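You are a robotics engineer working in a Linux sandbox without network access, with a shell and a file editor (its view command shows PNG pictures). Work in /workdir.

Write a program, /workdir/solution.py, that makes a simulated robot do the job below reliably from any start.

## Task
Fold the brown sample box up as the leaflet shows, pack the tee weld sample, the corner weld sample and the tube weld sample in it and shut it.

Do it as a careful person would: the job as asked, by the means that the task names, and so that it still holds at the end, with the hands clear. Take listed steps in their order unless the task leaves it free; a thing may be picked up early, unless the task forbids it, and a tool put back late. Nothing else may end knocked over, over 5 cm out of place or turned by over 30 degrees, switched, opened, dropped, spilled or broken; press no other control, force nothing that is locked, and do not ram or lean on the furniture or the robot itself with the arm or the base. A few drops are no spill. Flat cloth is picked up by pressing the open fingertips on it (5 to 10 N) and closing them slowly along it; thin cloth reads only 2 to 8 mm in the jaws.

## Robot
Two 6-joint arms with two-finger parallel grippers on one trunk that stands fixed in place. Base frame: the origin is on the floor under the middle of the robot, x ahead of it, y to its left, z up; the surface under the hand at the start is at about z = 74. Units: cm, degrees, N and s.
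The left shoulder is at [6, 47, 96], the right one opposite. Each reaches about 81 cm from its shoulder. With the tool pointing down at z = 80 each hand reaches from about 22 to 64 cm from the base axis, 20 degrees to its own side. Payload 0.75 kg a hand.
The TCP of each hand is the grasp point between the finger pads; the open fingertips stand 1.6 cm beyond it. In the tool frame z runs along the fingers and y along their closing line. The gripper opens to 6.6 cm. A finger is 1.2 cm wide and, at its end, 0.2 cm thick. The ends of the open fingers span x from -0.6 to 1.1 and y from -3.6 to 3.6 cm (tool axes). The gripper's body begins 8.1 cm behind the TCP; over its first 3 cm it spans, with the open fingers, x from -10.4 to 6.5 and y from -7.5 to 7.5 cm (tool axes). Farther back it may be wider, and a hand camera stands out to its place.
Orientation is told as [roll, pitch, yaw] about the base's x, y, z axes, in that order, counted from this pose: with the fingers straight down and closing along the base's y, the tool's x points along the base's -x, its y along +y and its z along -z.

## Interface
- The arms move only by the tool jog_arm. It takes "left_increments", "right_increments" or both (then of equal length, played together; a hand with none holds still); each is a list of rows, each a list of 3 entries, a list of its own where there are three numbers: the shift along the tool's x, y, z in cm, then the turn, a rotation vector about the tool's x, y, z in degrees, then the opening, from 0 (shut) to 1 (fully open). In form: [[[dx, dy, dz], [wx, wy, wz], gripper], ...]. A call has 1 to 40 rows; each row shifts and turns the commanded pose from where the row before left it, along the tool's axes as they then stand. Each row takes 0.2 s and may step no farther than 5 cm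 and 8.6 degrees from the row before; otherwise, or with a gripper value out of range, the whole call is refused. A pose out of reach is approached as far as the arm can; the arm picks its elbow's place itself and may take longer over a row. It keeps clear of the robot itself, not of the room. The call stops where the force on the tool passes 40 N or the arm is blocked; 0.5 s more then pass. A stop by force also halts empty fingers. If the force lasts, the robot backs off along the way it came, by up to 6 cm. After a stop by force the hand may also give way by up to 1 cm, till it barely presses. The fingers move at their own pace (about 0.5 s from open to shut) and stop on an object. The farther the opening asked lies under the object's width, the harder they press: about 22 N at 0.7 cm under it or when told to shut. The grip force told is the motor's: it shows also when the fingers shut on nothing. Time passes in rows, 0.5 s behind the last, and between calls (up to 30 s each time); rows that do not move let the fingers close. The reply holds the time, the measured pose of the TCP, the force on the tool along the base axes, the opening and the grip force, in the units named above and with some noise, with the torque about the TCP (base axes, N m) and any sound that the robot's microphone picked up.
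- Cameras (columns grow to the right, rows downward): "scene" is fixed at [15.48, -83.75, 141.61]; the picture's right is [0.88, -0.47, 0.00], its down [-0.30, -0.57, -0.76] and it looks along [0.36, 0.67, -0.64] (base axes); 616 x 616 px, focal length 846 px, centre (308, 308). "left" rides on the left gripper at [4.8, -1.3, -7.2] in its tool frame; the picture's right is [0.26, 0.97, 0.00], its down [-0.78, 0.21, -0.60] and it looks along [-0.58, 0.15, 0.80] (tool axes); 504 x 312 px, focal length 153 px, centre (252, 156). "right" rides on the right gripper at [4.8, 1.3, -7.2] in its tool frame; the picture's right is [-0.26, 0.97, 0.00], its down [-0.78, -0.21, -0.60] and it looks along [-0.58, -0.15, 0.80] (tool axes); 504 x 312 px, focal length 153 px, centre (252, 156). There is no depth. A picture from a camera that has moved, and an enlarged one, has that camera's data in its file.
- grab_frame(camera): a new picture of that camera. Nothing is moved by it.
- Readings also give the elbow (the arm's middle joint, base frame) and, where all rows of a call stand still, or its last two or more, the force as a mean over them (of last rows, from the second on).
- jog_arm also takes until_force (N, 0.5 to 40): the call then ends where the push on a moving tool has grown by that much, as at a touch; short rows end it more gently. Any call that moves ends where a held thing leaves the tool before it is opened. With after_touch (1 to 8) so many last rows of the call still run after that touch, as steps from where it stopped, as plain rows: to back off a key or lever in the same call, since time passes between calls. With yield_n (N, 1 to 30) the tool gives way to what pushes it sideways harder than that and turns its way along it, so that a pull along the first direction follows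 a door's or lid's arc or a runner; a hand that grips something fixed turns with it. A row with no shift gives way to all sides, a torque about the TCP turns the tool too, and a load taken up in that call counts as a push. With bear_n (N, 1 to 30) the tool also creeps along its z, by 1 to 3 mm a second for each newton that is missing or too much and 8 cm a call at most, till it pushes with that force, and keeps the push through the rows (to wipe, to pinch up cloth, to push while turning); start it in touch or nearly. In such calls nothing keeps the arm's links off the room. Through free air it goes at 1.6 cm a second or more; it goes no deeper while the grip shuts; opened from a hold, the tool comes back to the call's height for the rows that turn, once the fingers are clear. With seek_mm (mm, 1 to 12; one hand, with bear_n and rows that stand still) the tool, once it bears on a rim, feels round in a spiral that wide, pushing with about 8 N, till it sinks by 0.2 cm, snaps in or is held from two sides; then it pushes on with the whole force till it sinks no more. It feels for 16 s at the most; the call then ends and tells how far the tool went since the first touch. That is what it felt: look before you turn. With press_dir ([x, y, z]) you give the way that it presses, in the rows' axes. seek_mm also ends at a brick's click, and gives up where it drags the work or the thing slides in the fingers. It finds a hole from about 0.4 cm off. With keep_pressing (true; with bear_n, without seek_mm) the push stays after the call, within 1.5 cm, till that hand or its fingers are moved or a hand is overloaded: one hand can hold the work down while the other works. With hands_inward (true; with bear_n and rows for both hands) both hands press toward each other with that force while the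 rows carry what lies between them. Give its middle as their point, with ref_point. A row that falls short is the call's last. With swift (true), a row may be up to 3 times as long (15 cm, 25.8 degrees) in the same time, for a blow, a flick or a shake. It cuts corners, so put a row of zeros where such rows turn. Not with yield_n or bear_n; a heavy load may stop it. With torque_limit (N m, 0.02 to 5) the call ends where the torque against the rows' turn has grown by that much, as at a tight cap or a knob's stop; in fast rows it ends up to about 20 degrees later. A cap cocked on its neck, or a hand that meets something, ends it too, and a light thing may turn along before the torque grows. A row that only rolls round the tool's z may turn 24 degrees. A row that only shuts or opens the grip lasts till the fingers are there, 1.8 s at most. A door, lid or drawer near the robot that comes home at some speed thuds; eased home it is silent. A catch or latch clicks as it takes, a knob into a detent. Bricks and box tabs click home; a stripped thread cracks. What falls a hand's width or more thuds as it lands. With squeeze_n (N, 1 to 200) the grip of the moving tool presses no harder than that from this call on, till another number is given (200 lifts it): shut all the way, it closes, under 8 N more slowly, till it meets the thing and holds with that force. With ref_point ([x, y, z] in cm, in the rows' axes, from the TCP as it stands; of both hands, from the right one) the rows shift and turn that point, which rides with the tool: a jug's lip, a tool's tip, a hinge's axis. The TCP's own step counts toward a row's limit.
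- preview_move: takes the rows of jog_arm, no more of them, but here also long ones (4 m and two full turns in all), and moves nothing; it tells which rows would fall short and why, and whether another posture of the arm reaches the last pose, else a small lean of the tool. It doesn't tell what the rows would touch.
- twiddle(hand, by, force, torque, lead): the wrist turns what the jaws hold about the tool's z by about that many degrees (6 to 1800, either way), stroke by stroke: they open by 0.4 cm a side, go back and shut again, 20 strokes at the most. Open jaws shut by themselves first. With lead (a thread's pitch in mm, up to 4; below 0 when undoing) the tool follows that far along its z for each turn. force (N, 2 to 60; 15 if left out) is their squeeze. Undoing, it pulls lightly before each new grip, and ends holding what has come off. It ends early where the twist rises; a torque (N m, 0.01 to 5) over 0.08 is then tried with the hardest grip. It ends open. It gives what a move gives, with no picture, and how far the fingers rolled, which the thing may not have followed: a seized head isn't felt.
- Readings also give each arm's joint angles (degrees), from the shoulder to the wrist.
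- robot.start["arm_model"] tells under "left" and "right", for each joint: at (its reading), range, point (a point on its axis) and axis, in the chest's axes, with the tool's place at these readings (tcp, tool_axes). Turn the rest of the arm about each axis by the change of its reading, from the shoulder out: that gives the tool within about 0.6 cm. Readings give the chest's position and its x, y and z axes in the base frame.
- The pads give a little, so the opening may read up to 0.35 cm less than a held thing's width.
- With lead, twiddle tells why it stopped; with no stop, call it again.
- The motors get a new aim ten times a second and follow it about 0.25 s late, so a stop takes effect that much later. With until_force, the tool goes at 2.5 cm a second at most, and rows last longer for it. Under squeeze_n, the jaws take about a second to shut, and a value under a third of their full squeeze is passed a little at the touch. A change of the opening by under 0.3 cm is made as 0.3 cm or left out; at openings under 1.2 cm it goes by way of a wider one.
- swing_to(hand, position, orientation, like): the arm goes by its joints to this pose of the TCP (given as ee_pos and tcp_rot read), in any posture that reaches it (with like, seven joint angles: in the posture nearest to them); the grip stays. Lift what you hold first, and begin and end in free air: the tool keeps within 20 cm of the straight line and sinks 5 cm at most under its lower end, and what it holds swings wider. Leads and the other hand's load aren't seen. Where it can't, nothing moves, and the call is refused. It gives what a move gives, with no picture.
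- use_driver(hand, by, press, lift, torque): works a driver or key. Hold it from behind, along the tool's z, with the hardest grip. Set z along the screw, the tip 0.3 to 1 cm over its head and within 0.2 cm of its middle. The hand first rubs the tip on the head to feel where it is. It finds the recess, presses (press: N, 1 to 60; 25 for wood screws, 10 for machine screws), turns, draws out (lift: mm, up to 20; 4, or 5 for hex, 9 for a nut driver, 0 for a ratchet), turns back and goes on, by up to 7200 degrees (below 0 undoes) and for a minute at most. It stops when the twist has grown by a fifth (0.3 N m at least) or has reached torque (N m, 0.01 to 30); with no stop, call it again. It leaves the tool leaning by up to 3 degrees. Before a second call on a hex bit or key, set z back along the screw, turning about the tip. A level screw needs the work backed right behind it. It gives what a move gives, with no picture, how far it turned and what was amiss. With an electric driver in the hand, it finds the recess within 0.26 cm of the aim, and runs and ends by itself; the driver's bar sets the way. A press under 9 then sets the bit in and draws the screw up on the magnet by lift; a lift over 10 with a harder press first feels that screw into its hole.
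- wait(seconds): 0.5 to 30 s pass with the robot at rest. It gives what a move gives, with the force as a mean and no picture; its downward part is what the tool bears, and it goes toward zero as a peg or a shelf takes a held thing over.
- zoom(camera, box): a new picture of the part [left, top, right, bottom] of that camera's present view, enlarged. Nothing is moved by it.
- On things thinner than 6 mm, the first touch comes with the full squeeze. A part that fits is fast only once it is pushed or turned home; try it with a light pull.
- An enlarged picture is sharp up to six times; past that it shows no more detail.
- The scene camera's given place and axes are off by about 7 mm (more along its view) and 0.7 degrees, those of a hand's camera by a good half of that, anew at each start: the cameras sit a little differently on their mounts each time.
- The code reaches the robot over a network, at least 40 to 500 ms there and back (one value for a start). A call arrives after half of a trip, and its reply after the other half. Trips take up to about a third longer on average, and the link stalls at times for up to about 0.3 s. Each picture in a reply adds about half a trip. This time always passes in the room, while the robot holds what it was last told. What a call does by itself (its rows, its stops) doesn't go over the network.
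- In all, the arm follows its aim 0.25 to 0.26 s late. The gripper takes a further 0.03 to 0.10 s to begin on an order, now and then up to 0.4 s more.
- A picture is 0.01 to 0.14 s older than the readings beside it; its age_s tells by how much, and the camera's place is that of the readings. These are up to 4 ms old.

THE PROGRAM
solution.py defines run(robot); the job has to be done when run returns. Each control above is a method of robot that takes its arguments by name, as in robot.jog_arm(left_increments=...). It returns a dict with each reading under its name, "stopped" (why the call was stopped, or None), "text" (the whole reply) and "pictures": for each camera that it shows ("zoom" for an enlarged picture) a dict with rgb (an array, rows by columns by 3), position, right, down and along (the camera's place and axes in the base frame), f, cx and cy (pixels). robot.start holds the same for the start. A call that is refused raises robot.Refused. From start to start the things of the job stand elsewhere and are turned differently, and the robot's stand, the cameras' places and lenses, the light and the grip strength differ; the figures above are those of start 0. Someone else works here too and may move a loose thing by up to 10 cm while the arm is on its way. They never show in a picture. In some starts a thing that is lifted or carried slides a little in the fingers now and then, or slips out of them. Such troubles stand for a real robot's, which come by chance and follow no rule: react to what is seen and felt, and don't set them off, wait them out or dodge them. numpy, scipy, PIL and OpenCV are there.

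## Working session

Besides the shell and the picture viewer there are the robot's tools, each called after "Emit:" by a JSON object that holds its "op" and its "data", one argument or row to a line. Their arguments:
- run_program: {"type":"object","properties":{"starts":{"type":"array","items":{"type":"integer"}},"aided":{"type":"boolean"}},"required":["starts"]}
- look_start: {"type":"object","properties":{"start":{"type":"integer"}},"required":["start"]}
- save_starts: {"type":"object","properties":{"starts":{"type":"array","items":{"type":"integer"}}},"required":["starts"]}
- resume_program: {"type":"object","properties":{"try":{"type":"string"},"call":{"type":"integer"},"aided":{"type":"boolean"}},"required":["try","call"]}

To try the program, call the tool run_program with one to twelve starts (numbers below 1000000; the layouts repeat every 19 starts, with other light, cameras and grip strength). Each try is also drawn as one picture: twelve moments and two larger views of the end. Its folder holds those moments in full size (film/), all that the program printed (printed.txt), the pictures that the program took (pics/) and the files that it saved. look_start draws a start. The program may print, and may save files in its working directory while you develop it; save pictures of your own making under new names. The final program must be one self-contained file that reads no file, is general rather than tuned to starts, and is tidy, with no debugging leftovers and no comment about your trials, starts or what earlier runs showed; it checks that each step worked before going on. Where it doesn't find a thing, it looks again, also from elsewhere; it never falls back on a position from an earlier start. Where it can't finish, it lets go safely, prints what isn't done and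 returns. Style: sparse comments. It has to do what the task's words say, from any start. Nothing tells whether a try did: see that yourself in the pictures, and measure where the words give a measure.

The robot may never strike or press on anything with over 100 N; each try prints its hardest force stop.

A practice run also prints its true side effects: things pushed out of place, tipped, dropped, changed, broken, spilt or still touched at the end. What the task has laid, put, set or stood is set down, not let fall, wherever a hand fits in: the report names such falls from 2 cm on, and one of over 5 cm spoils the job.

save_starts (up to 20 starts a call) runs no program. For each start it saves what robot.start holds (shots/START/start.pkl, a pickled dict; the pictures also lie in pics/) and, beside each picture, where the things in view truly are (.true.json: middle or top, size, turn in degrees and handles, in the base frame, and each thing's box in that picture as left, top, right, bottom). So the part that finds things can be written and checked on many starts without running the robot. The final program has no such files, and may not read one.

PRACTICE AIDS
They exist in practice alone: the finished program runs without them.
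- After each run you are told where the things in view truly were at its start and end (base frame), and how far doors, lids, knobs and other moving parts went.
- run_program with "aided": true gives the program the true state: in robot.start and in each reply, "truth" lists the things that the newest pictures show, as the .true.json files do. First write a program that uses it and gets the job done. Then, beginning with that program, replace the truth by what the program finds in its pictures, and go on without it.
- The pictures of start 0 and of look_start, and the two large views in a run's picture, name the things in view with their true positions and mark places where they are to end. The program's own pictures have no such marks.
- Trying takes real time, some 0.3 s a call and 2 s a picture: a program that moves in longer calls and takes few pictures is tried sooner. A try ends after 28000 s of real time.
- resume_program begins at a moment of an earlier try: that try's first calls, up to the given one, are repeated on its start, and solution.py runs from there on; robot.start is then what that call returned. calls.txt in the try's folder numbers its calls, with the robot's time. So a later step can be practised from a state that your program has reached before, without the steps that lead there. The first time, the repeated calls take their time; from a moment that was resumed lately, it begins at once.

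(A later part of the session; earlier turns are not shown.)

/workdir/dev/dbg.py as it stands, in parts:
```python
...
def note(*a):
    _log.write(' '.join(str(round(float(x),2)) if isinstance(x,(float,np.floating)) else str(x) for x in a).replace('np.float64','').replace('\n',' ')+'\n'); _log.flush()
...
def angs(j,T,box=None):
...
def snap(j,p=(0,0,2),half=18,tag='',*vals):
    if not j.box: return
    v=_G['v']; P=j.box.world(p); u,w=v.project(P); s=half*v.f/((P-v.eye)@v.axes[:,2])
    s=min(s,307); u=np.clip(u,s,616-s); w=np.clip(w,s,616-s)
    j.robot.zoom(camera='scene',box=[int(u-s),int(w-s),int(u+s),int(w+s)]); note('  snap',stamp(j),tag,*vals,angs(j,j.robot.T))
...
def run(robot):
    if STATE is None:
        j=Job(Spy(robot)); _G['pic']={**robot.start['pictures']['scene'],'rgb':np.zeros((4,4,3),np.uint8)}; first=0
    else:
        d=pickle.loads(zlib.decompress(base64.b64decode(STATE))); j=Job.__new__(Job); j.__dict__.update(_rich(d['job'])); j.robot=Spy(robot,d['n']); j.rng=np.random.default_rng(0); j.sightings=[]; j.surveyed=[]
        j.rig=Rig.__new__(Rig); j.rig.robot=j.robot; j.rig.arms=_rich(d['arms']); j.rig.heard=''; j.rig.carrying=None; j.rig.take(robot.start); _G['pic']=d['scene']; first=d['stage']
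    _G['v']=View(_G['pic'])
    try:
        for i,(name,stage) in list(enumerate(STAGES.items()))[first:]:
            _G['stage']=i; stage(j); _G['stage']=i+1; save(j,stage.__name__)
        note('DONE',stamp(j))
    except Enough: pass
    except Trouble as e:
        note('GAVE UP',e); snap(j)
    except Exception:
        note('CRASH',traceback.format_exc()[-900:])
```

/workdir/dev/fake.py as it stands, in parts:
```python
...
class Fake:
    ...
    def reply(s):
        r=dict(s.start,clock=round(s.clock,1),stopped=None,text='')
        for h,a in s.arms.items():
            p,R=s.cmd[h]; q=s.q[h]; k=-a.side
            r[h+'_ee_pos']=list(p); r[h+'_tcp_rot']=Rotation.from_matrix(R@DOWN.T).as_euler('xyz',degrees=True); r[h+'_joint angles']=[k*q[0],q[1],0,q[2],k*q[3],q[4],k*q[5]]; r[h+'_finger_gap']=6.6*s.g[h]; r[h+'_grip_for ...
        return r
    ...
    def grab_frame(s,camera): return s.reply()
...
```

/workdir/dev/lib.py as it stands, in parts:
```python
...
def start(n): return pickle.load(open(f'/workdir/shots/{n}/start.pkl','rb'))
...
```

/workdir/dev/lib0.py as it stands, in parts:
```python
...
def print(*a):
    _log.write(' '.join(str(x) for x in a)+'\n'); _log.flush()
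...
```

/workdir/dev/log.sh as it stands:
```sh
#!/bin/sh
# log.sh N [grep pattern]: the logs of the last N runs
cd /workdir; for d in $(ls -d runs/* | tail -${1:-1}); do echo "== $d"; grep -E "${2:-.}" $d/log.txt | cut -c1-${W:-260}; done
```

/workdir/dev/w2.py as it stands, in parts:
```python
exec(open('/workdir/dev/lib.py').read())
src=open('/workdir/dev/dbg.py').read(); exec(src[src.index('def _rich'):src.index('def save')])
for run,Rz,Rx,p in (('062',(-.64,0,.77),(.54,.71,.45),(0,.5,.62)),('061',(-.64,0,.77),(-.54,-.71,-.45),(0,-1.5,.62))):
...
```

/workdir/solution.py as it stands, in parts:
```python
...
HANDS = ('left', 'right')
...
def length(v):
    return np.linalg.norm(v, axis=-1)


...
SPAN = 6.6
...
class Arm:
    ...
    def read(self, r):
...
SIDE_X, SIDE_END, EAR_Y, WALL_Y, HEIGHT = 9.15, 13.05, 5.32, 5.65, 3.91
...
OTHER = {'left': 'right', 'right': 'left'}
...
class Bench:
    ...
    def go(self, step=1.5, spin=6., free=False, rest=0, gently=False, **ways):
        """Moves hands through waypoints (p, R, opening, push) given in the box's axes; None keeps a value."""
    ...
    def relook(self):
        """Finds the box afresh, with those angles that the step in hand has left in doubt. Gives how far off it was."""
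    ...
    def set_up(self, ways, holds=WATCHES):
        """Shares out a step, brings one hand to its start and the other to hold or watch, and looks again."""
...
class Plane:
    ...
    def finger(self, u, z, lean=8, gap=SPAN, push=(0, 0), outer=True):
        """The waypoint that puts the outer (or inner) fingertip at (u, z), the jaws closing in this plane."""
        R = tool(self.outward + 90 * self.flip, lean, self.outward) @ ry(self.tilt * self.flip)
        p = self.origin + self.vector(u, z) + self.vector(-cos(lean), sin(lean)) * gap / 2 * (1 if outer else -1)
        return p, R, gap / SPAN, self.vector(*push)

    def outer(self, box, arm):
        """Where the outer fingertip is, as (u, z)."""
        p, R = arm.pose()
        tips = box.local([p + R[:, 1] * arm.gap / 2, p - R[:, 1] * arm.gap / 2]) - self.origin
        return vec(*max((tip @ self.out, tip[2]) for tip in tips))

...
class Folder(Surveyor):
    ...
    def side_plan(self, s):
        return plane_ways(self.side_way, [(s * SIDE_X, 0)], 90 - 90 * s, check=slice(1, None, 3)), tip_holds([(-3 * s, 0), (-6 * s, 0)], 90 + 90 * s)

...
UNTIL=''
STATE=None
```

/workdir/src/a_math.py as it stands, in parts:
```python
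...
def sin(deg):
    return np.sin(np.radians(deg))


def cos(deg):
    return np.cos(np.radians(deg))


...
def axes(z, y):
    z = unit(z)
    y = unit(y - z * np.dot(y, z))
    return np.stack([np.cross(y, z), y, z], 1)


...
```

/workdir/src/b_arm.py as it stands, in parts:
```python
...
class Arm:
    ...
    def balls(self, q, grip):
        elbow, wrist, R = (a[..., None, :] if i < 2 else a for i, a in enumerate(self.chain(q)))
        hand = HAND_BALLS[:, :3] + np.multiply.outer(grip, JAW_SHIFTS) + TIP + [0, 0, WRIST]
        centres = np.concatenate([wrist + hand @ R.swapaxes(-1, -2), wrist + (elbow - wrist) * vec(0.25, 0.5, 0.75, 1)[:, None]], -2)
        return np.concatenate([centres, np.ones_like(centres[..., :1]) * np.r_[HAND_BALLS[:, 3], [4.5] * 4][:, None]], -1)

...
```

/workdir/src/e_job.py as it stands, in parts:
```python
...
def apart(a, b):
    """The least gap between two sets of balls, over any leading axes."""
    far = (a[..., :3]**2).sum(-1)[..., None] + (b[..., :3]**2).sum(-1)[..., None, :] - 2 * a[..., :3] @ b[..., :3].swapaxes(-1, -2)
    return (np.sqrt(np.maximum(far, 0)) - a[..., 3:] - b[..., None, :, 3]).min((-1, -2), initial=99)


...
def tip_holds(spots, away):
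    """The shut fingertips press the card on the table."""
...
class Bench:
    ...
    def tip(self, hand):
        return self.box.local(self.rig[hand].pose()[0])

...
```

View /tmp/m.png

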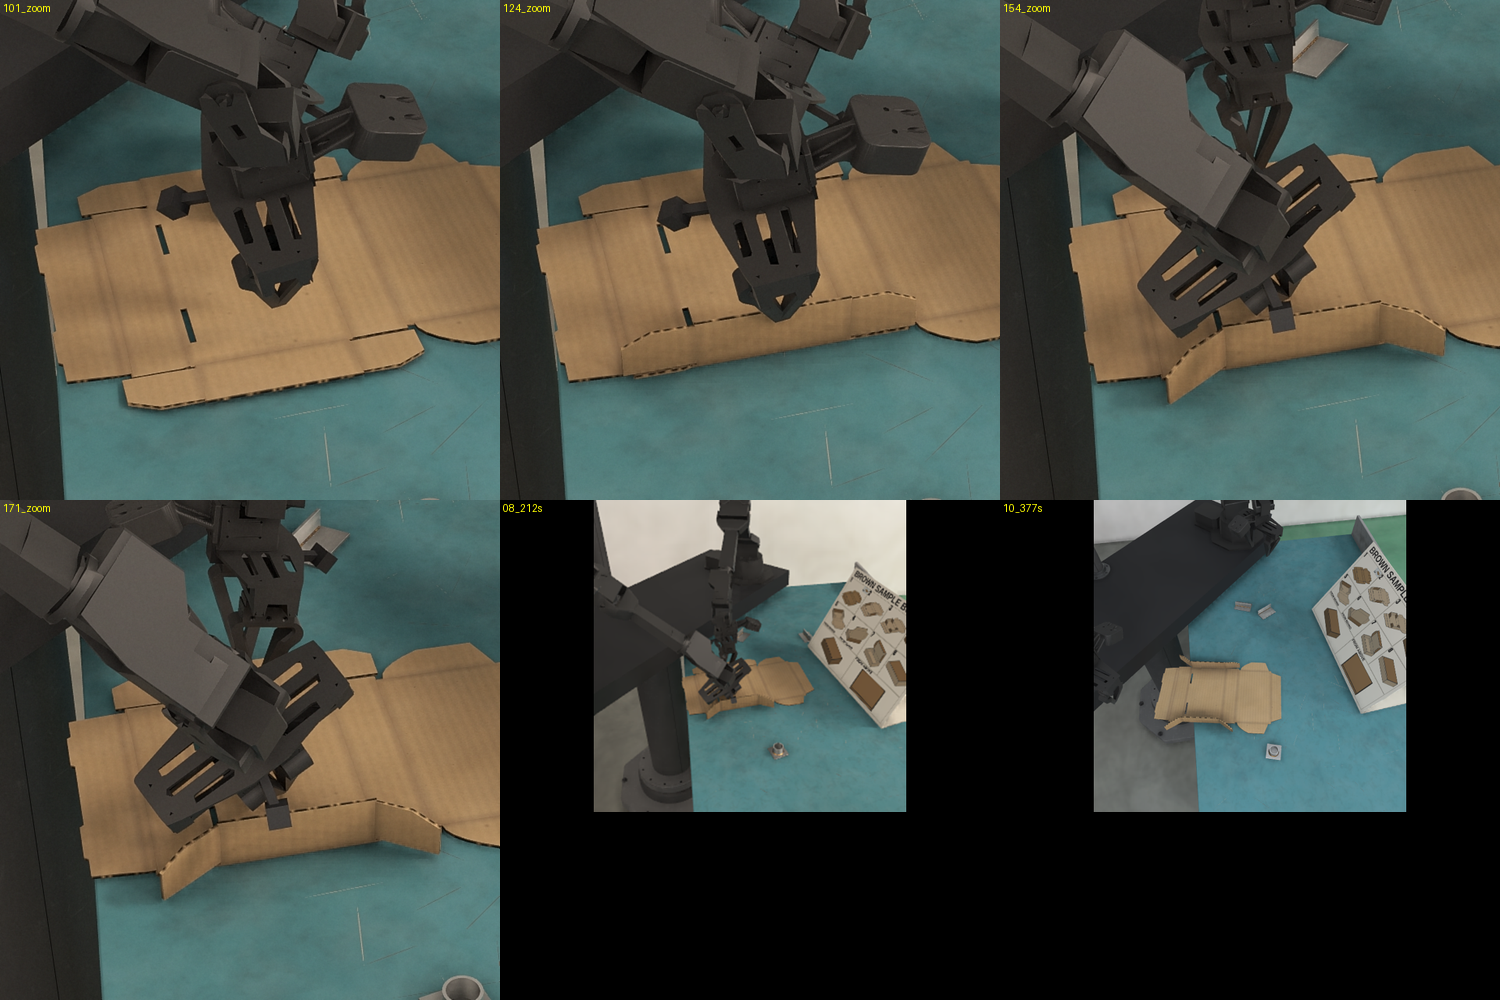

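```bash
cd /workdir && python3 - <<'E'
p='dev/dbg.py'; s=open(p).read()
s=s.replace("d=pickle.loads(zlib.decompress(base64.b64decode(STATE))); j=","d=min((pickle.loads(zlib.decompress(base64.b64decode(x))) for x in STATE),key=lambda d:sum(length(d['arms'][h][2]['told'][0]-robot.start[h+'_ee_pos']) for h in HANDS)); j=")
s=s.replace("    try:\n        for i,(name,stage)","    try:\n        if 'experiment' in globals(): return experiment(j)\n        for i,(name,stage)")
open(p,'w').write(s)
E
cat > dev/mk.sh <<'E'
#!/bin/sh
# mk.sh [UNTIL] ["checkpoint.pkl ..."] [extra.py]
cd /workdir; cat src/*.py dev/dbg.py $3 > solution.py
python3 - "$1" $2 >> solution.py <<'EOP'
import sys,base64,zlib,pickle
print('UNTIL=%r'%sys.argv[1])
B=[open(f,'rb').read() for f in sys.argv[2:]]
print('STATE=%r'%([base64.b64encode(zlib.compress(b)).decode() for b in B] or None))
for f,b in zip(sys.argv[2:],B): print(f,'resume at call',pickle.loads(b)['n'],file=sys.stderr)
EOP
python3 -m py_compile solution.py
E
cat > dev/y3.py <<'E'
def experiment(j):
    def truth():
        j.robot.grab_frame(camera='scene'); return j.robot.T
    for s in (-1,1):
      hand,plane=j.set_up(*j.side_plan(s)); arm=j.rig[hand]; other=j.rig[OTHER[hand]]; name='left side' if s<0 else 'right side'
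      note('hold F',other.force,other.q)
      for force,lean,step,pre,depth in ((5,8,.11,.6,.65),(5,8,.3,.6,.65),(5,16,.3,.6,.65),(5,0,.3,.6,.65),(8,8,.3,.6,.65),(3,8,.3,.6,.65),(5,8,.3,.6,.3),(5,8,.3,1.,.3),(5,8,.11,.6,.3),(8,16,.3,.6,.3)):
        j.relook(); start=HEIGHT+.4; b0=j.box.place
        j.go(**{hand: plane.finger(start,1.3,lean)},free=True)
        j.go(**{hand: plane.finger(start,plane.floor-.5,lean)},step=.5); table=plane.outer(j.box,arm)[1]
        j.go(**{hand: plane.finger(start-pre,table-depth,lean,SPAN-2*pre,(-force,0))},rest=2); e=plane.outer(j.box,arm); f1=length(other.force)
        j.go(**{hand: plane.finger(start-pre-.05,table+.6,lean,SPAN-2*pre,(-force,0))},step=step,gently=True); e2=plane.outer(j.box,arm); f2=length(other.force)
        T=truth(); note('PICK',s,(force,lean,step,pre,depth),'table',table,e,e2,'angle',T.get(name,{}).get('now'),'holdF',f1,f2,'slid',(j.box.place-b0)[:2])
        j.go(**{hand:[plane.finger(start+.6,.6,lean),plane.finger(start+.6,1.3,lean)]})
        if T.get(name,{}).get('now',0)>25: break
E
dev/mk.sh "" "runs/078_start8/ck_prepare.pkl runs/078_start2/ck_prepare.pkl runs/078_start13/ck_prepare.pkl" dev/y3.py
```

```text
runs/078_start8/ck_prepare.pkl resume at call 71
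runs/078_start2/ck_prepare.pkl resume at call 107
runs/078_start13/ck_prepare.pkl resume at call 151
```

Emit:
{"op": "resume_program", "data": {
  "try": "078_start8",
  "call": 71,
  "aided": true
}}

```text
start 8: the program ran to its end; ended at 279 s after 193 calls; force stops 0; side effects: lab box is still touched; picture: runs/081_start8/film.png
truly, at the start (base frame, cm): brown sample box middle [36.2, -3.8, 74.1], turned -35.0 degrees; tee weld sample middle [39.6, 24.8, 75.0], turned -35.0 degrees; brown sample box inside top [36.3, -3.6, 74.3], turned -35.0 degrees; corner weld sample middle [23.7, 20.0, 75.0], turned 99.0 degrees; tube weld sample middle [62.7, -18.0, 75.0], turned 59.0 degrees; brown sample box right front ear middle [40.7, -16.5, 74.1], turned to -0.0 degrees (shut 90.0, open 0.0); brown sample box right side middle [45.2, -10.2, 74.1], turned to 0.0 degrees (shut 90.0, open 0.0); brown sample box wall top middle [30.4, -11.8, 74.1], turned to -0.0 degrees (shut 90.0, open 0.0); brown sample box front wall middle [31.7, -10.0, 74.1], turned to -0.0 degrees (shut 90.0, open 0.0); brown sample box inner wall middle [29.1, -13.7, 74.1], turned to -0.0 degrees (shut 90.0, open 0.0); brown sample box right back ear middle [49.6, -4.0, 74.1], turned to 0.0 degrees (shut 90.0, open 0.0); brown sample box left lid wing middle [36.6, 14.3, 74.1], turned to 0.0 degrees (shut 90.0, open 0.0); brown sample box left back ear middle [31.5, 8.8, 74.1], turned to 0.0 degrees (shut 90.0, open 0.0); brown sample box back wall middle [40.6, 2.5, 74.1], turned to -0.0 degrees (shut 90.0, open 0.0); brown sample box left front ear middle [22.6, -3.7, 74.1], turned to -0.0 degrees (shut 90.0, open 0.0); brown sample box left side middle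 [27.1, 2.7, 74.1], turned to 0.0 degrees (shut 90.0, open 0.0)
truly, at the end (base frame, cm): brown sample box middle [39.2, -5.6, 74.1], turned -43.0 degrees; tee weld sample middle [42.1, 32.8, 75.0], turned -37.0 degrees; brown sample box inside top [39.3, -5.5, 74.3], turned -43.0 degrees; corner weld sample middle [23.7, 20.0, 75.0], turned 99.0 degrees; tube weld sample middle [62.7, -18.0, 75.0], turned 59.0 degrees; brown sample box right side middle [47.4, -13.2, 74.2], turned to 0.6 degrees (shut 90.0, open 0.0); brown sample box left side middle [31.0, 1.9, 74.2], turned to 0.6 degrees (shut 90.0, open 0.0); brown sample box right back ear middle [52.5, -7.6, 74.2], turned to 0.4 degrees (shut 90.0, open 0.0); brown sample box left back ear middle [36.2, 7.4, 74.2], turned to 0.4 degrees (shut 90.0, open 0.0); brown sample box right front ear middle [42.1, -18.8, 74.2], turned to 0.2 degrees (shut 90.0, open 0.0); brown sample box left front ear middle [25.8, -3.8, 74.2], turned to 0.7 degrees (shut 90.0, open 0.0); brown sample box back wall middle [44.4, 0.0, 74.1], turned to 0.2 degrees (shut 90.0, open 0.0); brown sample box front wall middle [34.0, -11.2, 74.2], turned to 0.2 degrees (shut 90.0, open 0.0); brown sample box wall top middle [32.5, -12.9, 74.2], turned to -0.0 degrees (shut 90.0, open 0.0); brown sample box inner wall middle [31.0, -14.6, 74.2], turned to -0.0 degrees (shut 90.0, open 0.0); brown sample box right lid wing middle [56.8, -1.5, 74.2], turned to 0.0 degrees (shut 90.0, open 0.0)
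truly, parts that move: brown sample box right front ear turns from 90 (shut) to 0 (open) degrees: -0 at the start, -0 to 0.2 on the way, 0.2 at the end; brown sample box right side turns from 90 (shut) to 0 (open) degrees: 0 at the start, -0.1 to 11.7 on the way, 0.6 at the end; brown sample box wall top turns from 90 (shut) to 0 (open) degrees: -0 at the start, -0 to -0 on the way, -0 at the end; brown sample box front wall turns from 90 (shut) to 0 (open) degrees: -0 at the start, -0 to 0.2 on the way, 0.2 at the end; brown sample box inner wall turns from 90 (shut) to 0 (open) degrees: -0 at the start, -0 to -0 on the way, -0 at the end; brown sample box right back ear turns from 90 (shut) to 0 (open) degrees: 0 at the start, 0 to 0.5 on the way, 0.4 at the end; brown sample box left lid wing turns from 90 (shut) to 0 (open) degrees: 0 at the start, 0 to 0.1 on the way, 0.1 at the end; brown sample box left back ear turns from 90 (shut) to 0 (open) degrees: 0 at the start, 0 to 0.4 on the way, 0.4 at the end
```

```bash
cd /workdir; dev/log.sh 1 'PICK|hold|share|STOP|GAVE|CRASH'
```

```text
== runs/081_start8
share ((3.0), 'left', (Plane((-9.15), 1, 0),), ((6, 0), 40, -30, 315))
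hold F [-1.2  5.4 24.6] [ 32.59  47.62  82.98  48.24  49.82 -66.92]
PICK -1 (5, 8, 0.11, 0.6, 0.65) table 0.05 [3.9  0.05] [3.84 0.26] angle 3.3 holdF 25.28 25.64 slid [ 0.15 -0.28]
PICK -1 (5, 8, 0.3, 0.6, 0.65) table 0.06 [3.88 0.04] [3.86 0.15] angle 2.8 holdF 25.79 26.08 slid [ 0.11 -0.17]
PICK -1 (5, 16, 0.3, 0.6, 0.65) table 0.11 [3.85 0.08] [3.86 0.11] angle 1.4 holdF 26.34 26.42 slid [ 0.05 -0.08]
PICK -1 (5, 0, 0.3, 0.6, 0.65) table 0.28 [3.88 0.2 ] [3.87 0.51] angle 5.5 holdF 26.74 27.1 slid [ 0.2  -0.29]
PICK -1 (8, 8, 0.3, 0.6, 0.65) table 0.06 [3.87 0.05] [3.83 0.19] angle 2.9 holdF 27.07 26.77 slid [ 0.46 -0.45]
PICK -1 (3, 8, 0.3, 0.6, 0.65) table 0.05 [3.87 0.02] [3.87 0.05] angle 0.4 holdF 25.98 28.43 slid [ 0.03 -0.04]
PICK -1 (5, 8, 0.3, 0.6, 0.3) table 0.07 [3.91 0.04] [3.93 0.17] angle 2.3 holdF 27.68 27.29 slid [ 0.03 -0.05]
PICK -1 (5, 8, 0.3, 1.0, 0.3) table 0.05 [3.86 0.04] [3.85 0.06] angle 1.5 holdF 27.66 28.34 slid [ 0.03 -0.04]
PICK -1 (5, 8, 0.11, 0.6, 0.3) table 0.07 [3.89 0.04] [3.86 0.2 ] angle 3.9 holdF 27.03 27.98 slid [ 0.03 -0.04]
PICK -1 (8, 16, 0.3, 0.6, 0.3) table 0.09 [3.9  0.08] [3.86 0.1 ] angle 1.2 holdF 27.52 27.62 slid [ 0.1  -0.07]
share ((3.0), 'right', (Plane((9.15), -1, 0),), ((-6, 0), 40, 30, 45))
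hold F [ 4.3 -2.4 21.6] [ -69.98   47.62   83.49   53.83   38.25 -148.01]
PICK 1 (5, 8, 0.11, 0.6, 0.65) table -0.13 [ 3.77 -0.09] [3.75 0.69] angle 11.7 holdF 25.04 26.01 slid [-0.11  0.15]
PICK 1 (5, 8, 0.3, 0.6, 0.65) table -0.14 [ 3.77 -0.09] [ 3.77 -0.08] angle 0.5 holdF 25.18 26.84 slid [-0.07  0.05]
PICK 1 (5, 16, 0.3, 0.6, 0.65) table -0.07 [ 3.8  -0.06] [3.81 0.09] angle 2.3 holdF 26.84 25.9 slid [-0.05  0.02]
PICK 1 (5, 0, 0.3, 0.6, 0.65) table 0.19 [ 3.81 -0.03] [3.77 0.13] angle 1.9 holdF 28.2 27.44 slid [-0.07  0.03]
PICK 1 (8, 8, 0.3, 0.6, 0.65) table -0.11 [ 3.77 -0.1 ] [ 3.78 -0.05] angle 1.5 holdF 27.74 29.61 slid [-0.08  0.05]
PICK 1 (3, 8, 0.3, 0.6, 0.65) table -0.14 [ 3.8 -0.1] [3.79 0.06] angle 2.5 holdF 27.96 28.84 slid [-0. -0.]
PICK 1 (5, 8, 0.3, 0.6, 0.3) table -0.15 [ 3.81 -0.1 ] [ 3.76 -0.06] angle 1.3 holdF 29.31 30.14 slid [0. 0.]
PICK 1 (5, 8, 0.3, 1.0, 0.3) table -0.14 [ 3.77 -0.12] [ 3.77 -0.08] angle 0.4 holdF 29.39 29.54 slid [-0.02  0.01]
PICK 1 (5, 8, 0.11, 0.6, 0.3) table -0.12 [ 3.76 -0.1 ] [3.73 0.51] angle 9.8 holdF 29.11 29.79 slid [-0.02  0.01]
PICK 1 (8, 16, 0.3, 0.6, 0.3) table -0.1 [ 3.77 -0.07] [ 3.81 -0.03] angle 1.1 holdF 30.93 29.92 slid [-0.07  0.08]
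```

```bash
cd /workdir && cat > dev/y3.py <<'E'
def experiment(j):
    def tell(tag):
        j.robot.grab_frame(camera='scene'); T=j.robot.T; B=j.box.axes.T
        note('PICK',tag,plane.outer(j.box,arm),'angle',T.get(name,{}).get('now'),'F',B@arm.force,'hold',B@other.force,j.tip(other.name),'slid',(B@(j.box.origin-b0))[:2],'apart',apart(arm.balls(arm.q+arm.offset,arm.gap/SPAN),other.balls(other.q+other.offset,0)),angs(j,T)[-20:])
    for s in (-1,1):
        hand,plane=j.set_up(j.side_plan(s)[0],tip_holds([(-3*s if s<0 else -6,0)],90+90*s)); arm=j.rig[hand]; other=j.rig[OTHER[hand]]; name='left side' if s<0 else 'right side'
        b0=j.box.origin; reach=HEIGHT; force=5; angle=42; start=reach+.4
        j.go(**{hand: plane.finger(start,1.3)},free=True); tell('above')
        j.go(**{hand: plane.finger(start,plane.floor-.5)},step=.5); table=plane.outer(j.box,arm)[1]; tell('down')
        j.go(**{hand: plane.finger(start - 0.6, table - 0.65, 8, SPAN - 1.2, (-force, 0))}, rest=2); tell('in')
        j.go(**{hand: plane.finger(start - 0.65, table + 0.6, 8, SPAN - 1.2, (-force, 0))}, step=0.11, gently=True); tell('rise')
        for a in (14,20,26,31,36,42):
            inward = reach * (1 - cos(a)) + a / 150
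            j.go(**{hand:plane.finger(start - 0.6 - inward, table + reach * sin(a), 8, SPAN - 1.2 - 2 * min(inward, 1.2), (-force * cos(a), 0))},step=.6); tell(a)
        snap(j,(s*9,0,2),10)
        j.go(**{hand: [plane.finger(reach * cos(0.7 * angle) + 0.3, reach * sin(0.8 * angle)), plane.finger(reach + 0.6, 1.5)]}, step=0.8); tell('off')
E
dev/mk.sh "" "runs/078_start8/ck_prepare.pkl runs/078_start2/ck_prepare.pkl runs/078_start13/ck_prepare.pkl" dev/y3.py
```

```text
runs/078_start8/ck_prepare.pkl resume at call 71
runs/078_start2/ck_prepare.pkl resume at call 107
runs/078_start13/ck_prepare.pkl resume at call 151
```

Emit:
{"op": "resume_program", "data": {
  "try": "078_start8",
  "call": 71,
  "aided": true
}}

```text
start 8: the program ran to its end; ended at 121 s after 16 calls; force stops 1, the hardest at 40 N; side effects: none; picture: runs/082_start8/film.png
truly, at the start (base frame, cm): brown sample box middle [36.2, -3.8, 74.1], turned -35.0 degrees; tee weld sample middle [39.6, 24.8, 75.0], turned -35.0 degrees; brown sample box inside top [36.3, -3.6, 74.3], turned -35.0 degrees; corner weld sample middle [23.7, 20.0, 75.0], turned 99.0 degrees; tube weld sample middle [62.7, -18.0, 75.0], turned 59.0 degrees; brown sample box right front ear middle [40.7, -16.5, 74.1], turned to -0.0 degrees (shut 90.0, open 0.0); brown sample box right side middle [45.2, -10.2, 74.1], turned to 0.0 degrees (shut 90.0, open 0.0); brown sample box wall top middle [30.4, -11.8, 74.1], turned to -0.0 degrees (shut 90.0, open 0.0); brown sample box front wall middle [31.7, -10.0, 74.1], turned to -0.0 degrees (shut 90.0, open 0.0); brown sample box inner wall middle [29.1, -13.7, 74.1], turned to -0.0 degrees (shut 90.0, open 0.0); brown sample box right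 back ear middle [49.6, -4.0, 74.1], turned to 0.0 degrees (shut 90.0, open 0.0); brown sample box left lid wing middle [36.6, 14.3, 74.1], turned to 0.0 degrees (shut 90.0, open 0.0); brown sample box left back ear middle [31.5, 8.8, 74.1], turned to 0.0 degrees (shut 90.0, open 0.0); brown sample box back wall middle [40.6, 2.5, 74.1], turned to -0.0 degrees (shut 90.0, open 0.0); brown sample box left front ear middle [22.6, -3.7, 74.1], turned to -0.0 degrees (shut 90.0, open 0.0); brown sample box left side middle [27.1, 2.7, 74.1], turned to 0.0 degrees (shut 90.0, open 0.0)
truly, at the end (base frame, cm): brown sample box middle [38.7, -5.6, 74.1], turned -40.0 degrees; tee weld sample middle [42.1, 32.8, 75.0], turned -37.0 degrees; brown sample box inside top [38.8, -5.4, 74.3], turned -40.0 degrees; corner weld sample middle [23.7, 20.0, 75.0], turned 99.0 degrees; tube weld sample middle [62.7, -18.0, 75.0], turned 59.0 degrees; brown sample box left side middle [30.2, 1.6, 74.2], turned to 1.0 degrees (shut 90.0, open 0.0); brown sample box left back ear middle [35.1, 7.4, 74.2], turned to 0.4 degrees (shut 90.0, open 0.0); brown sample box right side middle [47.2, -12.7, 74.2], turned to 0.4 degrees (shut 90.0, open 0.0); brown sample box front wall middle [33.8, -11.4, 74.2], turned to 0.2 degrees (shut 90.0, open 0.0); brown sample box left front ear middle [25.2, -4.3, 74.2], turned to 0.0 degrees (shut 90.0, open 0.0); brown sample box back wall middle [43.6, 0.3, 74.2], turned to 0.0 degrees (shut 90.0, open 0.0); brown sample box wall top middle [32.3, -13.1, 74.2], turned to -0.0 degrees (shut 90.0, open 0.0); brown sample box right front ear middle [42.2, -18.6, 74.2], turned to 0.3 degrees (shut 90.0, open 0.0); brown sample box right back ear middle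 [52.0, -6.9, 74.2], turned to 0.3 degrees (shut 90.0, open 0.0); brown sample box inner wall middle [30.8, -14.9, 74.2], turned to -0.0 degrees (shut 90.0, open 0.0); brown sample box left lid wing middle [40.6, 12.4, 74.2], turned to 0.1 degrees (shut 90.0, open 0.0)
truly, parts that move: brown sample box right front ear turns from 90 (shut) to 0 (open) degrees: -0 at the start, -0 to 0.3 on the way, 0.3 at the end; brown sample box right side turns from 90 (shut) to 0 (open) degrees: 0 at the start, 0 to 0.4 on the way, 0.4 at the end; brown sample box wall top turns from 90 (shut) to 0 (open) degrees: -0 at the start, -0 to -0 on the way, -0 at the end; brown sample box front wall turns from 90 (shut) to 0 (open) degrees: -0 at the start, -0 to 0.2 on the way, 0.2 at the end; brown sample box inner wall turns from 90 (shut) to 0 (open) degrees: -0 at the start, -0 to -0 on the way, -0 at the end; brown sample box right back ear turns from 90 (shut) to 0 (open) degrees: 0 at the start, 0 to 0.3 on the way, 0.3 at the end; brown sample box left lid wing turns from 90 (shut) to 0 (open) degrees: 0 at the start, 0 to 0.1 on the way, 0.1 at the end; brown sample box left back ear turns from 90 (shut) to 0 (open) degrees: 0 at the start, 0 to 0.4 on the way, 0.4 at the end
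```

```bash
cd /workdir; dev/log.sh 1 'PICK|hold|share|STOP|GAVE|CRASH'
```

```text
== runs/082_start8
share ((2.606247611151762), 'left', (Plane((-9.15), 1, 10),), ((3, 0), 40, -30, 45))
PICK above [4.04 1.4 ] angle 0.1 F [-9.19  3.66  2.8 ] hold [-3.65  2.03 21.6 ] [3.12 0.24 0.32] slid [-0.   -0.01] apart 6.85  err[-0.3 -0.6 -0.9]
PICK down [4.21 0.17] angle 0.1 F [-11.1    4.53  10.9 ] hold [-2.39  5.04 22.4 ] [3.12 0.24 0.32] slid [ 0.01 -0.02] apart 7.1  err[-0.3 -0.6 -0.9]
PICK in [4.1  0.16] angle -0.0 F [-14.7    1.52  18.3 ] hold [-1.85  3.93 22.9 ] [3.12 0.24 0.3 ] slid [ 0.13 -0.08] apart 7.24  err[-0.3 -0.6 -0.9]
PICK rise [4.1  0.37] angle 3.4 F [-13.08  -0.26  -6.9 ] hold [-0.98  3.35 23.5 ] [3.12 0.24 0.31] slid [ 0.39 -0.12] apart 7.28  err[-0.3 -0.6  0.1]
  STOP 86 stopped in row 1 (right hand): the force on the tool passed its limit at 40 N (the readings are from after the stop); th
GAVE UP a hand was stopped: stopped in row 1 (right hand): the force on the tool passed its limit at 40 N (the readings are from after the stop); the commanded pose is now the measured one
```

```bash
cd /workdir && grep -n -A14 'def tip_hold\|def holds\|class Hold' src_v1/e_job.py | head -70; grep -h -i -E 'share|hold|passed its' runs/04[0-9]*/log.txt runs/05*/log.txt 2>/dev/null | cut -c1-170 | sort | uniq -c | sort -rn | head -20
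```

```text
      4 share right 6 margin 2.9 hold [-6.    0.    0.62] [-0.32  0.56  0.77] [ 0.34  0.82 -0.45]
      2 share right 5 margin 1.65 hold [-3.    0.    0.62] [-0.56 -0.32  0.77] [-0.82  0.34 -0.45]
      2 share right 19 margin 3 hold [2.   4.   0.62] [-0.32  0.56  0.77] [ 0.34  0.82 -0.45]
      2 share right 19 margin 2.16 hold [2.   4.   0.62] [-0.32  0.56  0.77] [ 0.34  0.82 -0.45]
      2 share right 15 margin 2.24 hold [2.   4.   0.62] [-0.32  0.56  0.77] [ 0.34  0.82 -0.45]
      2 share right 0 margin 3 hold [-6.  12.   0.4] [-0.18 -0.1   0.98] [-0.85 -0.49 -0.21]
      1 stopped: stopped in row 3 (right hand): the force on the tool passed its limit at 43 N (the readings are from after the stop) (hand on the other arm); the commanded pose 
      1 share right 62 margin 2.49 hold [-3.    0.    0.52] [-0.38 -0.22  0.9 ] [-0.2  -0.93 -0.31]
      1 share right 6 margin 2.68 hold [-6.    0.    0.62] [-0.32  0.56  0.77] [ 0.34  0.82 -0.45]
      1 share right 5 margin 2.46 hold [-6.  12.   0.4] [-0.18 -0.1   0.98] [-0.85 -0.49 -0.21]
      1 share right 5 margin 2.27 hold [-6.  12.   0.4] [0.   0.21 0.98] [ 0.    0.98 -0.21]
      1 share right 19 margin 2.43 hold [-3.    0.    0.52] [-0.38 -0.22  0.9 ] [-0.2  -0.93 -0.31]
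      1 share right 19 margin 2.19 hold [2.   4.   0.62] [-0.32  0.56  0.77] [ 0.34  0.82 -0.45]
      1 share right 19 margin 2.08 hold [2.   4.   0.62] [-0.32  0.56  0.77] [ 0.34  0.82 -0.45]
      1 share right 0 margin 3 hold [-6.  12.   0.4] [0.   0.21 0.98] [ 0.    0.98 -0.21]
      1 share left 54 margin 1.96 hold [3.   0.   0.52] [ 0.44 -0.    0.9 ] [ 0.64 -0.71 -0.31]
      1 share left 5 margin 2.07 hold [ 6.   -9.    0.52] [ 0.22 -0.38  0.9 ] [ 0.45 -0.78 -0.44]
      1 share left 2 margin 1.76 hold [3.   0.   0.62] [ 0.56 -0.32  0.77] [ 0.82  0.34 -0.45]
      1 share left 0 margin 3 hold [ 6.  -9.   0.4] [ 0.   -0.21  0.98] [-0.   -0.98 -0.21]
      1 share left 0 margin 1.85 hold [3.   0.   0.62] [ 0.56 -0.32  0.77] [ 0.82  0.34 -0.45]
```

```bash
cd /workdir && python3 - <<'E'
p='dev/y3.py'; s=open(p).read()
s=s.replace("""            j.go(**{hand:plane.finger(start - 0.6 - inward, table + reach * sin(a), 8, SPAN - 1.2 - 2 * min(inward, 1.2), (-force * cos(a), 0))},step=.6); tell(a)""",
"""            try: j.go(**{hand:plane.finger(start - 0.6 - inward, table + reach * sin(a), 8, SPAN - 1.2, (-force * cos(a), 0))},step=.2,gently=True); tell(a)
            except Trouble: note('PICK',j.rig.reply['text']); raise""")
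s=s.replace("b0=j.box.origin;","note('hold q',other.q); b0=j.box.origin;")
open(p,'w').write(s)
E
dev/mk.sh "" "runs/078_start8/ck_prepare.pkl" dev/y3.py
```

```text
runs/078_start8/ck_prepare.pkl resume at call 71
```

Emit:
{"op": "resume_program", "data": {
  "try": "078_start8",
  "call": 71,
  "aided": true
}}

```text
start 8: the program ran to its end; ended at 139 s after 35 calls; force stops 0; side effects: none; picture: runs/083_start8/film.png
truly, at the start (base frame, cm): brown sample box middle [36.2, -3.8, 74.1], turned -35.0 degrees; tee weld sample middle [39.6, 24.8, 75.0], turned -35.0 degrees; brown sample box inside top [36.3, -3.6, 74.3], turned -35.0 degrees; corner weld sample middle [23.7, 20.0, 75.0], turned 99.0 degrees; tube weld sample middle [62.7, -18.0, 75.0], turned 59.0 degrees; brown sample box right front ear middle [40.7, -16.5, 74.1], turned to -0.0 degrees (shut 90.0, open 0.0); brown sample box right side middle [45.2, -10.2, 74.1], turned to 0.0 degrees (shut 90.0, open 0.0); brown sample box wall top middle [30.4, -11.8, 74.1], turned to -0.0 degrees (shut 90.0, open 0.0); brown sample box front wall middle [31.7, -10.0, 74.1], turned to -0.0 degrees (shut 90.0, open 0.0); brown sample box inner wall middle [29.1, -13.7, 74.1], turned to -0.0 degrees (shut 90.0, open 0.0); brown sample box right back ear middle [49.6, -4.0, 74.1], turned to 0.0 degrees (shut 90.0, open 0.0); brown sample box left lid wing middle [36.6, 14.3, 74.1], turned to 0.0 degrees (shut 90.0, open 0.0); brown sample box left back ear middle [31.5, 8.8, 74.1], turned to 0.0 degrees (shut 90.0, open 0.0); brown sample box back wall middle [40.6, 2.5, 74.1], turned to -0.0 degrees (shut 90.0, open 0.0); brown sample box left front ear middle [22.6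, -3.7, 74.1], turned to -0.0 degrees (shut 90.0, open 0.0); brown sample box left side middle [27.1, 2.7, 74.1], turned to 0.0 degrees (shut 90.0, open 0.0)
truly, at the end (base frame, cm): brown sample box middle [38.7, -5.6, 74.1], turned -40.0 degrees; tee weld sample middle [42.1, 32.8, 75.0], turned -37.0 degrees; brown sample box inside top [38.8, -5.5, 74.3], turned -40.0 degrees; tube weld sample middle [62.7, -18.0, 75.0], turned 59.0 degrees; brown sample box right side middle [47.3, -12.7, 74.2], turned to 0.2 degrees (shut 90.0, open 0.0); brown sample box left side middle [30.2, 1.4, 74.7], turned to 17.3 degrees (shut 90.0, open 0.0); brown sample box right front ear middle [42.3, -18.6, 74.2], turned to 0.1 degrees (shut 90.0, open 0.0); brown sample box right back ear middle [52.1, -6.9, 74.2], turned to 0.1 degrees (shut 90.0, open 0.0); brown sample box left back ear middle [35.1, 7.2, 74.7], turned to 0.4 degrees (shut 90.0, open 0.0); brown sample box left front ear middle [25.3, -4.6, 74.7], turned to 0.1 degrees (shut 90.0, open 0.0); brown sample box back wall middle [43.6, 0.3, 74.2], turned to 0.0 degrees (shut 90.0, open 0.0); brown sample box front wall middle [33.9, -11.5, 74.2], turned to 0.0 degrees (shut 90.0, open 0.0); brown sample box wall top middle [32.4, -13.2, 74.2], turned to -0.0 degrees (shut 90.0, open 0.0); brown sample box inner wall middle [31.0, -15.0, 74.2], turned to -0.0 degrees (shut 90.0, open 0.0); brown sample box right lid wing middle [56.1, -0.5, 74.2], turned to 0.0 degrees (shut 90.0, open 0.0); brown sample box left lid wing middle [40.5, 12.4, 74.2], turned to 0.1 degrees (shut 90.0, open 0.0)
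truly, parts that move: brown sample box right front ear turns from 90 (shut) to 0 (open) degrees: -0 at the start, -0 to 0.1 on the way, 0.1 at the end; brown sample box right side turns from 90 (shut) to 0 (open) degrees: 0 at the start, 0 to 0.2 on the way, 0.2 at the end; brown sample box wall top turns from 90 (shut) to 0 (open) degrees: -0 at the start, -0 to -0 on the way, -0 at the end; brown sample box front wall turns from 90 (shut) to 0 (open) degrees: -0 at the start, -0 to -0 on the way, 0 at the end; brown sample box inner wall turns from 90 (shut) to 0 (open) degrees: -0 at the start, -0 to -0 on the way, -0 at the end; brown sample box right back ear turns from 90 (shut) to 0 (open) degrees: 0 at the start, 0 to 0.1 on the way, 0.1 at the end; brown sample box left lid wing turns from 90 (shut) to 0 (open) degrees: 0 at the start, 0 to 0.1 on the way, 0.1 at the end; brown sample box left back ear turns from 90 (shut) to 0 (open) degrees: 0 at the start, 0 to 0.4 on the way, 0.4 at the end
```

```bash
cd /workdir; W=1200 dev/log.sh 1 'PICK|hold|share|STOP|GAVE|CRASH'
```

```text
== runs/083_start8
share ((2.606247611151762), 'left', (Plane((-9.15), 1, 10),), ((3, 0), 40, -30, 45))
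hold q [  36.     45.57   87.82   51.53   46.21 -157.21]
PICK above [4.07 1.36] angle 0.1 F [-9.78  4.21  3.7 ] hold [-2.48  8.88 23.2 ] [3.12 0.3  0.32] slid [ 0.01 -0.01] apart 6.86  err[-0.5 -0.7 -0.9]
PICK down [4.06 0.18] angle 0.0 F [-6.67  4.07 10.5 ] hold [-1.87  8.47 21.5 ] [3.12 0.3  0.31] slid [ 0.02 -0.01] apart 6.98  err[-0.5 -0.7 -0.9]
PICK in [4.01 0.14] angle -0.0 F [-14.52   0.37  19.4 ] hold [-1.03  6.84 23.4 ] [3.12 0.3  0.32] slid [ 0.13 -0.07] apart 7.15  err[-0.4 -0.8 -0.9]
PICK rise [3.95 0.37] angle 3.2 F [-12.13   0.15  -7.9 ] hold [ 0.01  6.53 23.9 ] [3.12 0.3  0.31] slid [ 0.35 -0.11] apart 7.16  err[-0.5 -0.7  0.1]
PICK 14 [3.96 0.61] angle 6.8 F [-16.34   1.45  -5.6 ] hold [-0.94  4.56 24.4 ] [3.12 0.3  0.32] slid [ 0.44 -0.11] apart 7.08  err[-0.5 -0.7  0.1]
PICK 20 [3.94 0.92] angle 11.2 F [-14.32   1.06  -8.6 ] hold [-1.11  5.85 25.1 ] [3.12 0.3  0.31] slid [ 0.55 -0.13] apart 7.01  err[-0.4 -0.7  0.1]
PICK 26 [3.79 1.37] angle 18.2 F [-16.64   2.12  -5.5 ] hold [ 0.18  6.02 25.9 ] [3.12 0.3  0.33] slid [ 0.62 -0.16] apart 6.76  err[-0.5 -0.7  0.1]
PICK 31 [3.75 1.57] angle 21.7 F [-18.2    2.11  -4.7 ] hold [ 0.59  4.28 24.9 ] [3.12 0.3  0.31] slid [ 0.73 -0.16] apart 6.68  err[-0.4 -0.7  0.1]
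PICK 36 [3.52 2.  ] angle 28.6 F [-19.04   2.19  -0.9 ] hold [-0.47  4.3  26.1 ] [3.12 0.3  0.32] slid [ 0.79 -0.19] apart 6.53  err[-0.5 -0.7  0.1]
PICK 42 [2.98 2.79] angle 43.3 F [-24.12   4.98   5.3 ] hold [-1.43 -1.72 25.6 ] [3.12 0.3  0.3 ] slid [ 0.87 -0.23] apart 6.24  err[-0.5 -0.6  0.1]
PICK off [4.29 1.75] angle 17.3 F [13.34 -4.1  -4.8 ] hold [-0.67 -0.3  25.6 ] [3.12 0.3  0.32] slid [ 0.88 -0.25] apart 6.88  err[-0.5 -0.7  0.1]
share ((2.8971676985946377), 'right', (Plane((9.15), -1, 10),), ((-6, 0), 40, -60, 315))
GAVE UP the box is not to be seen as it should be
```

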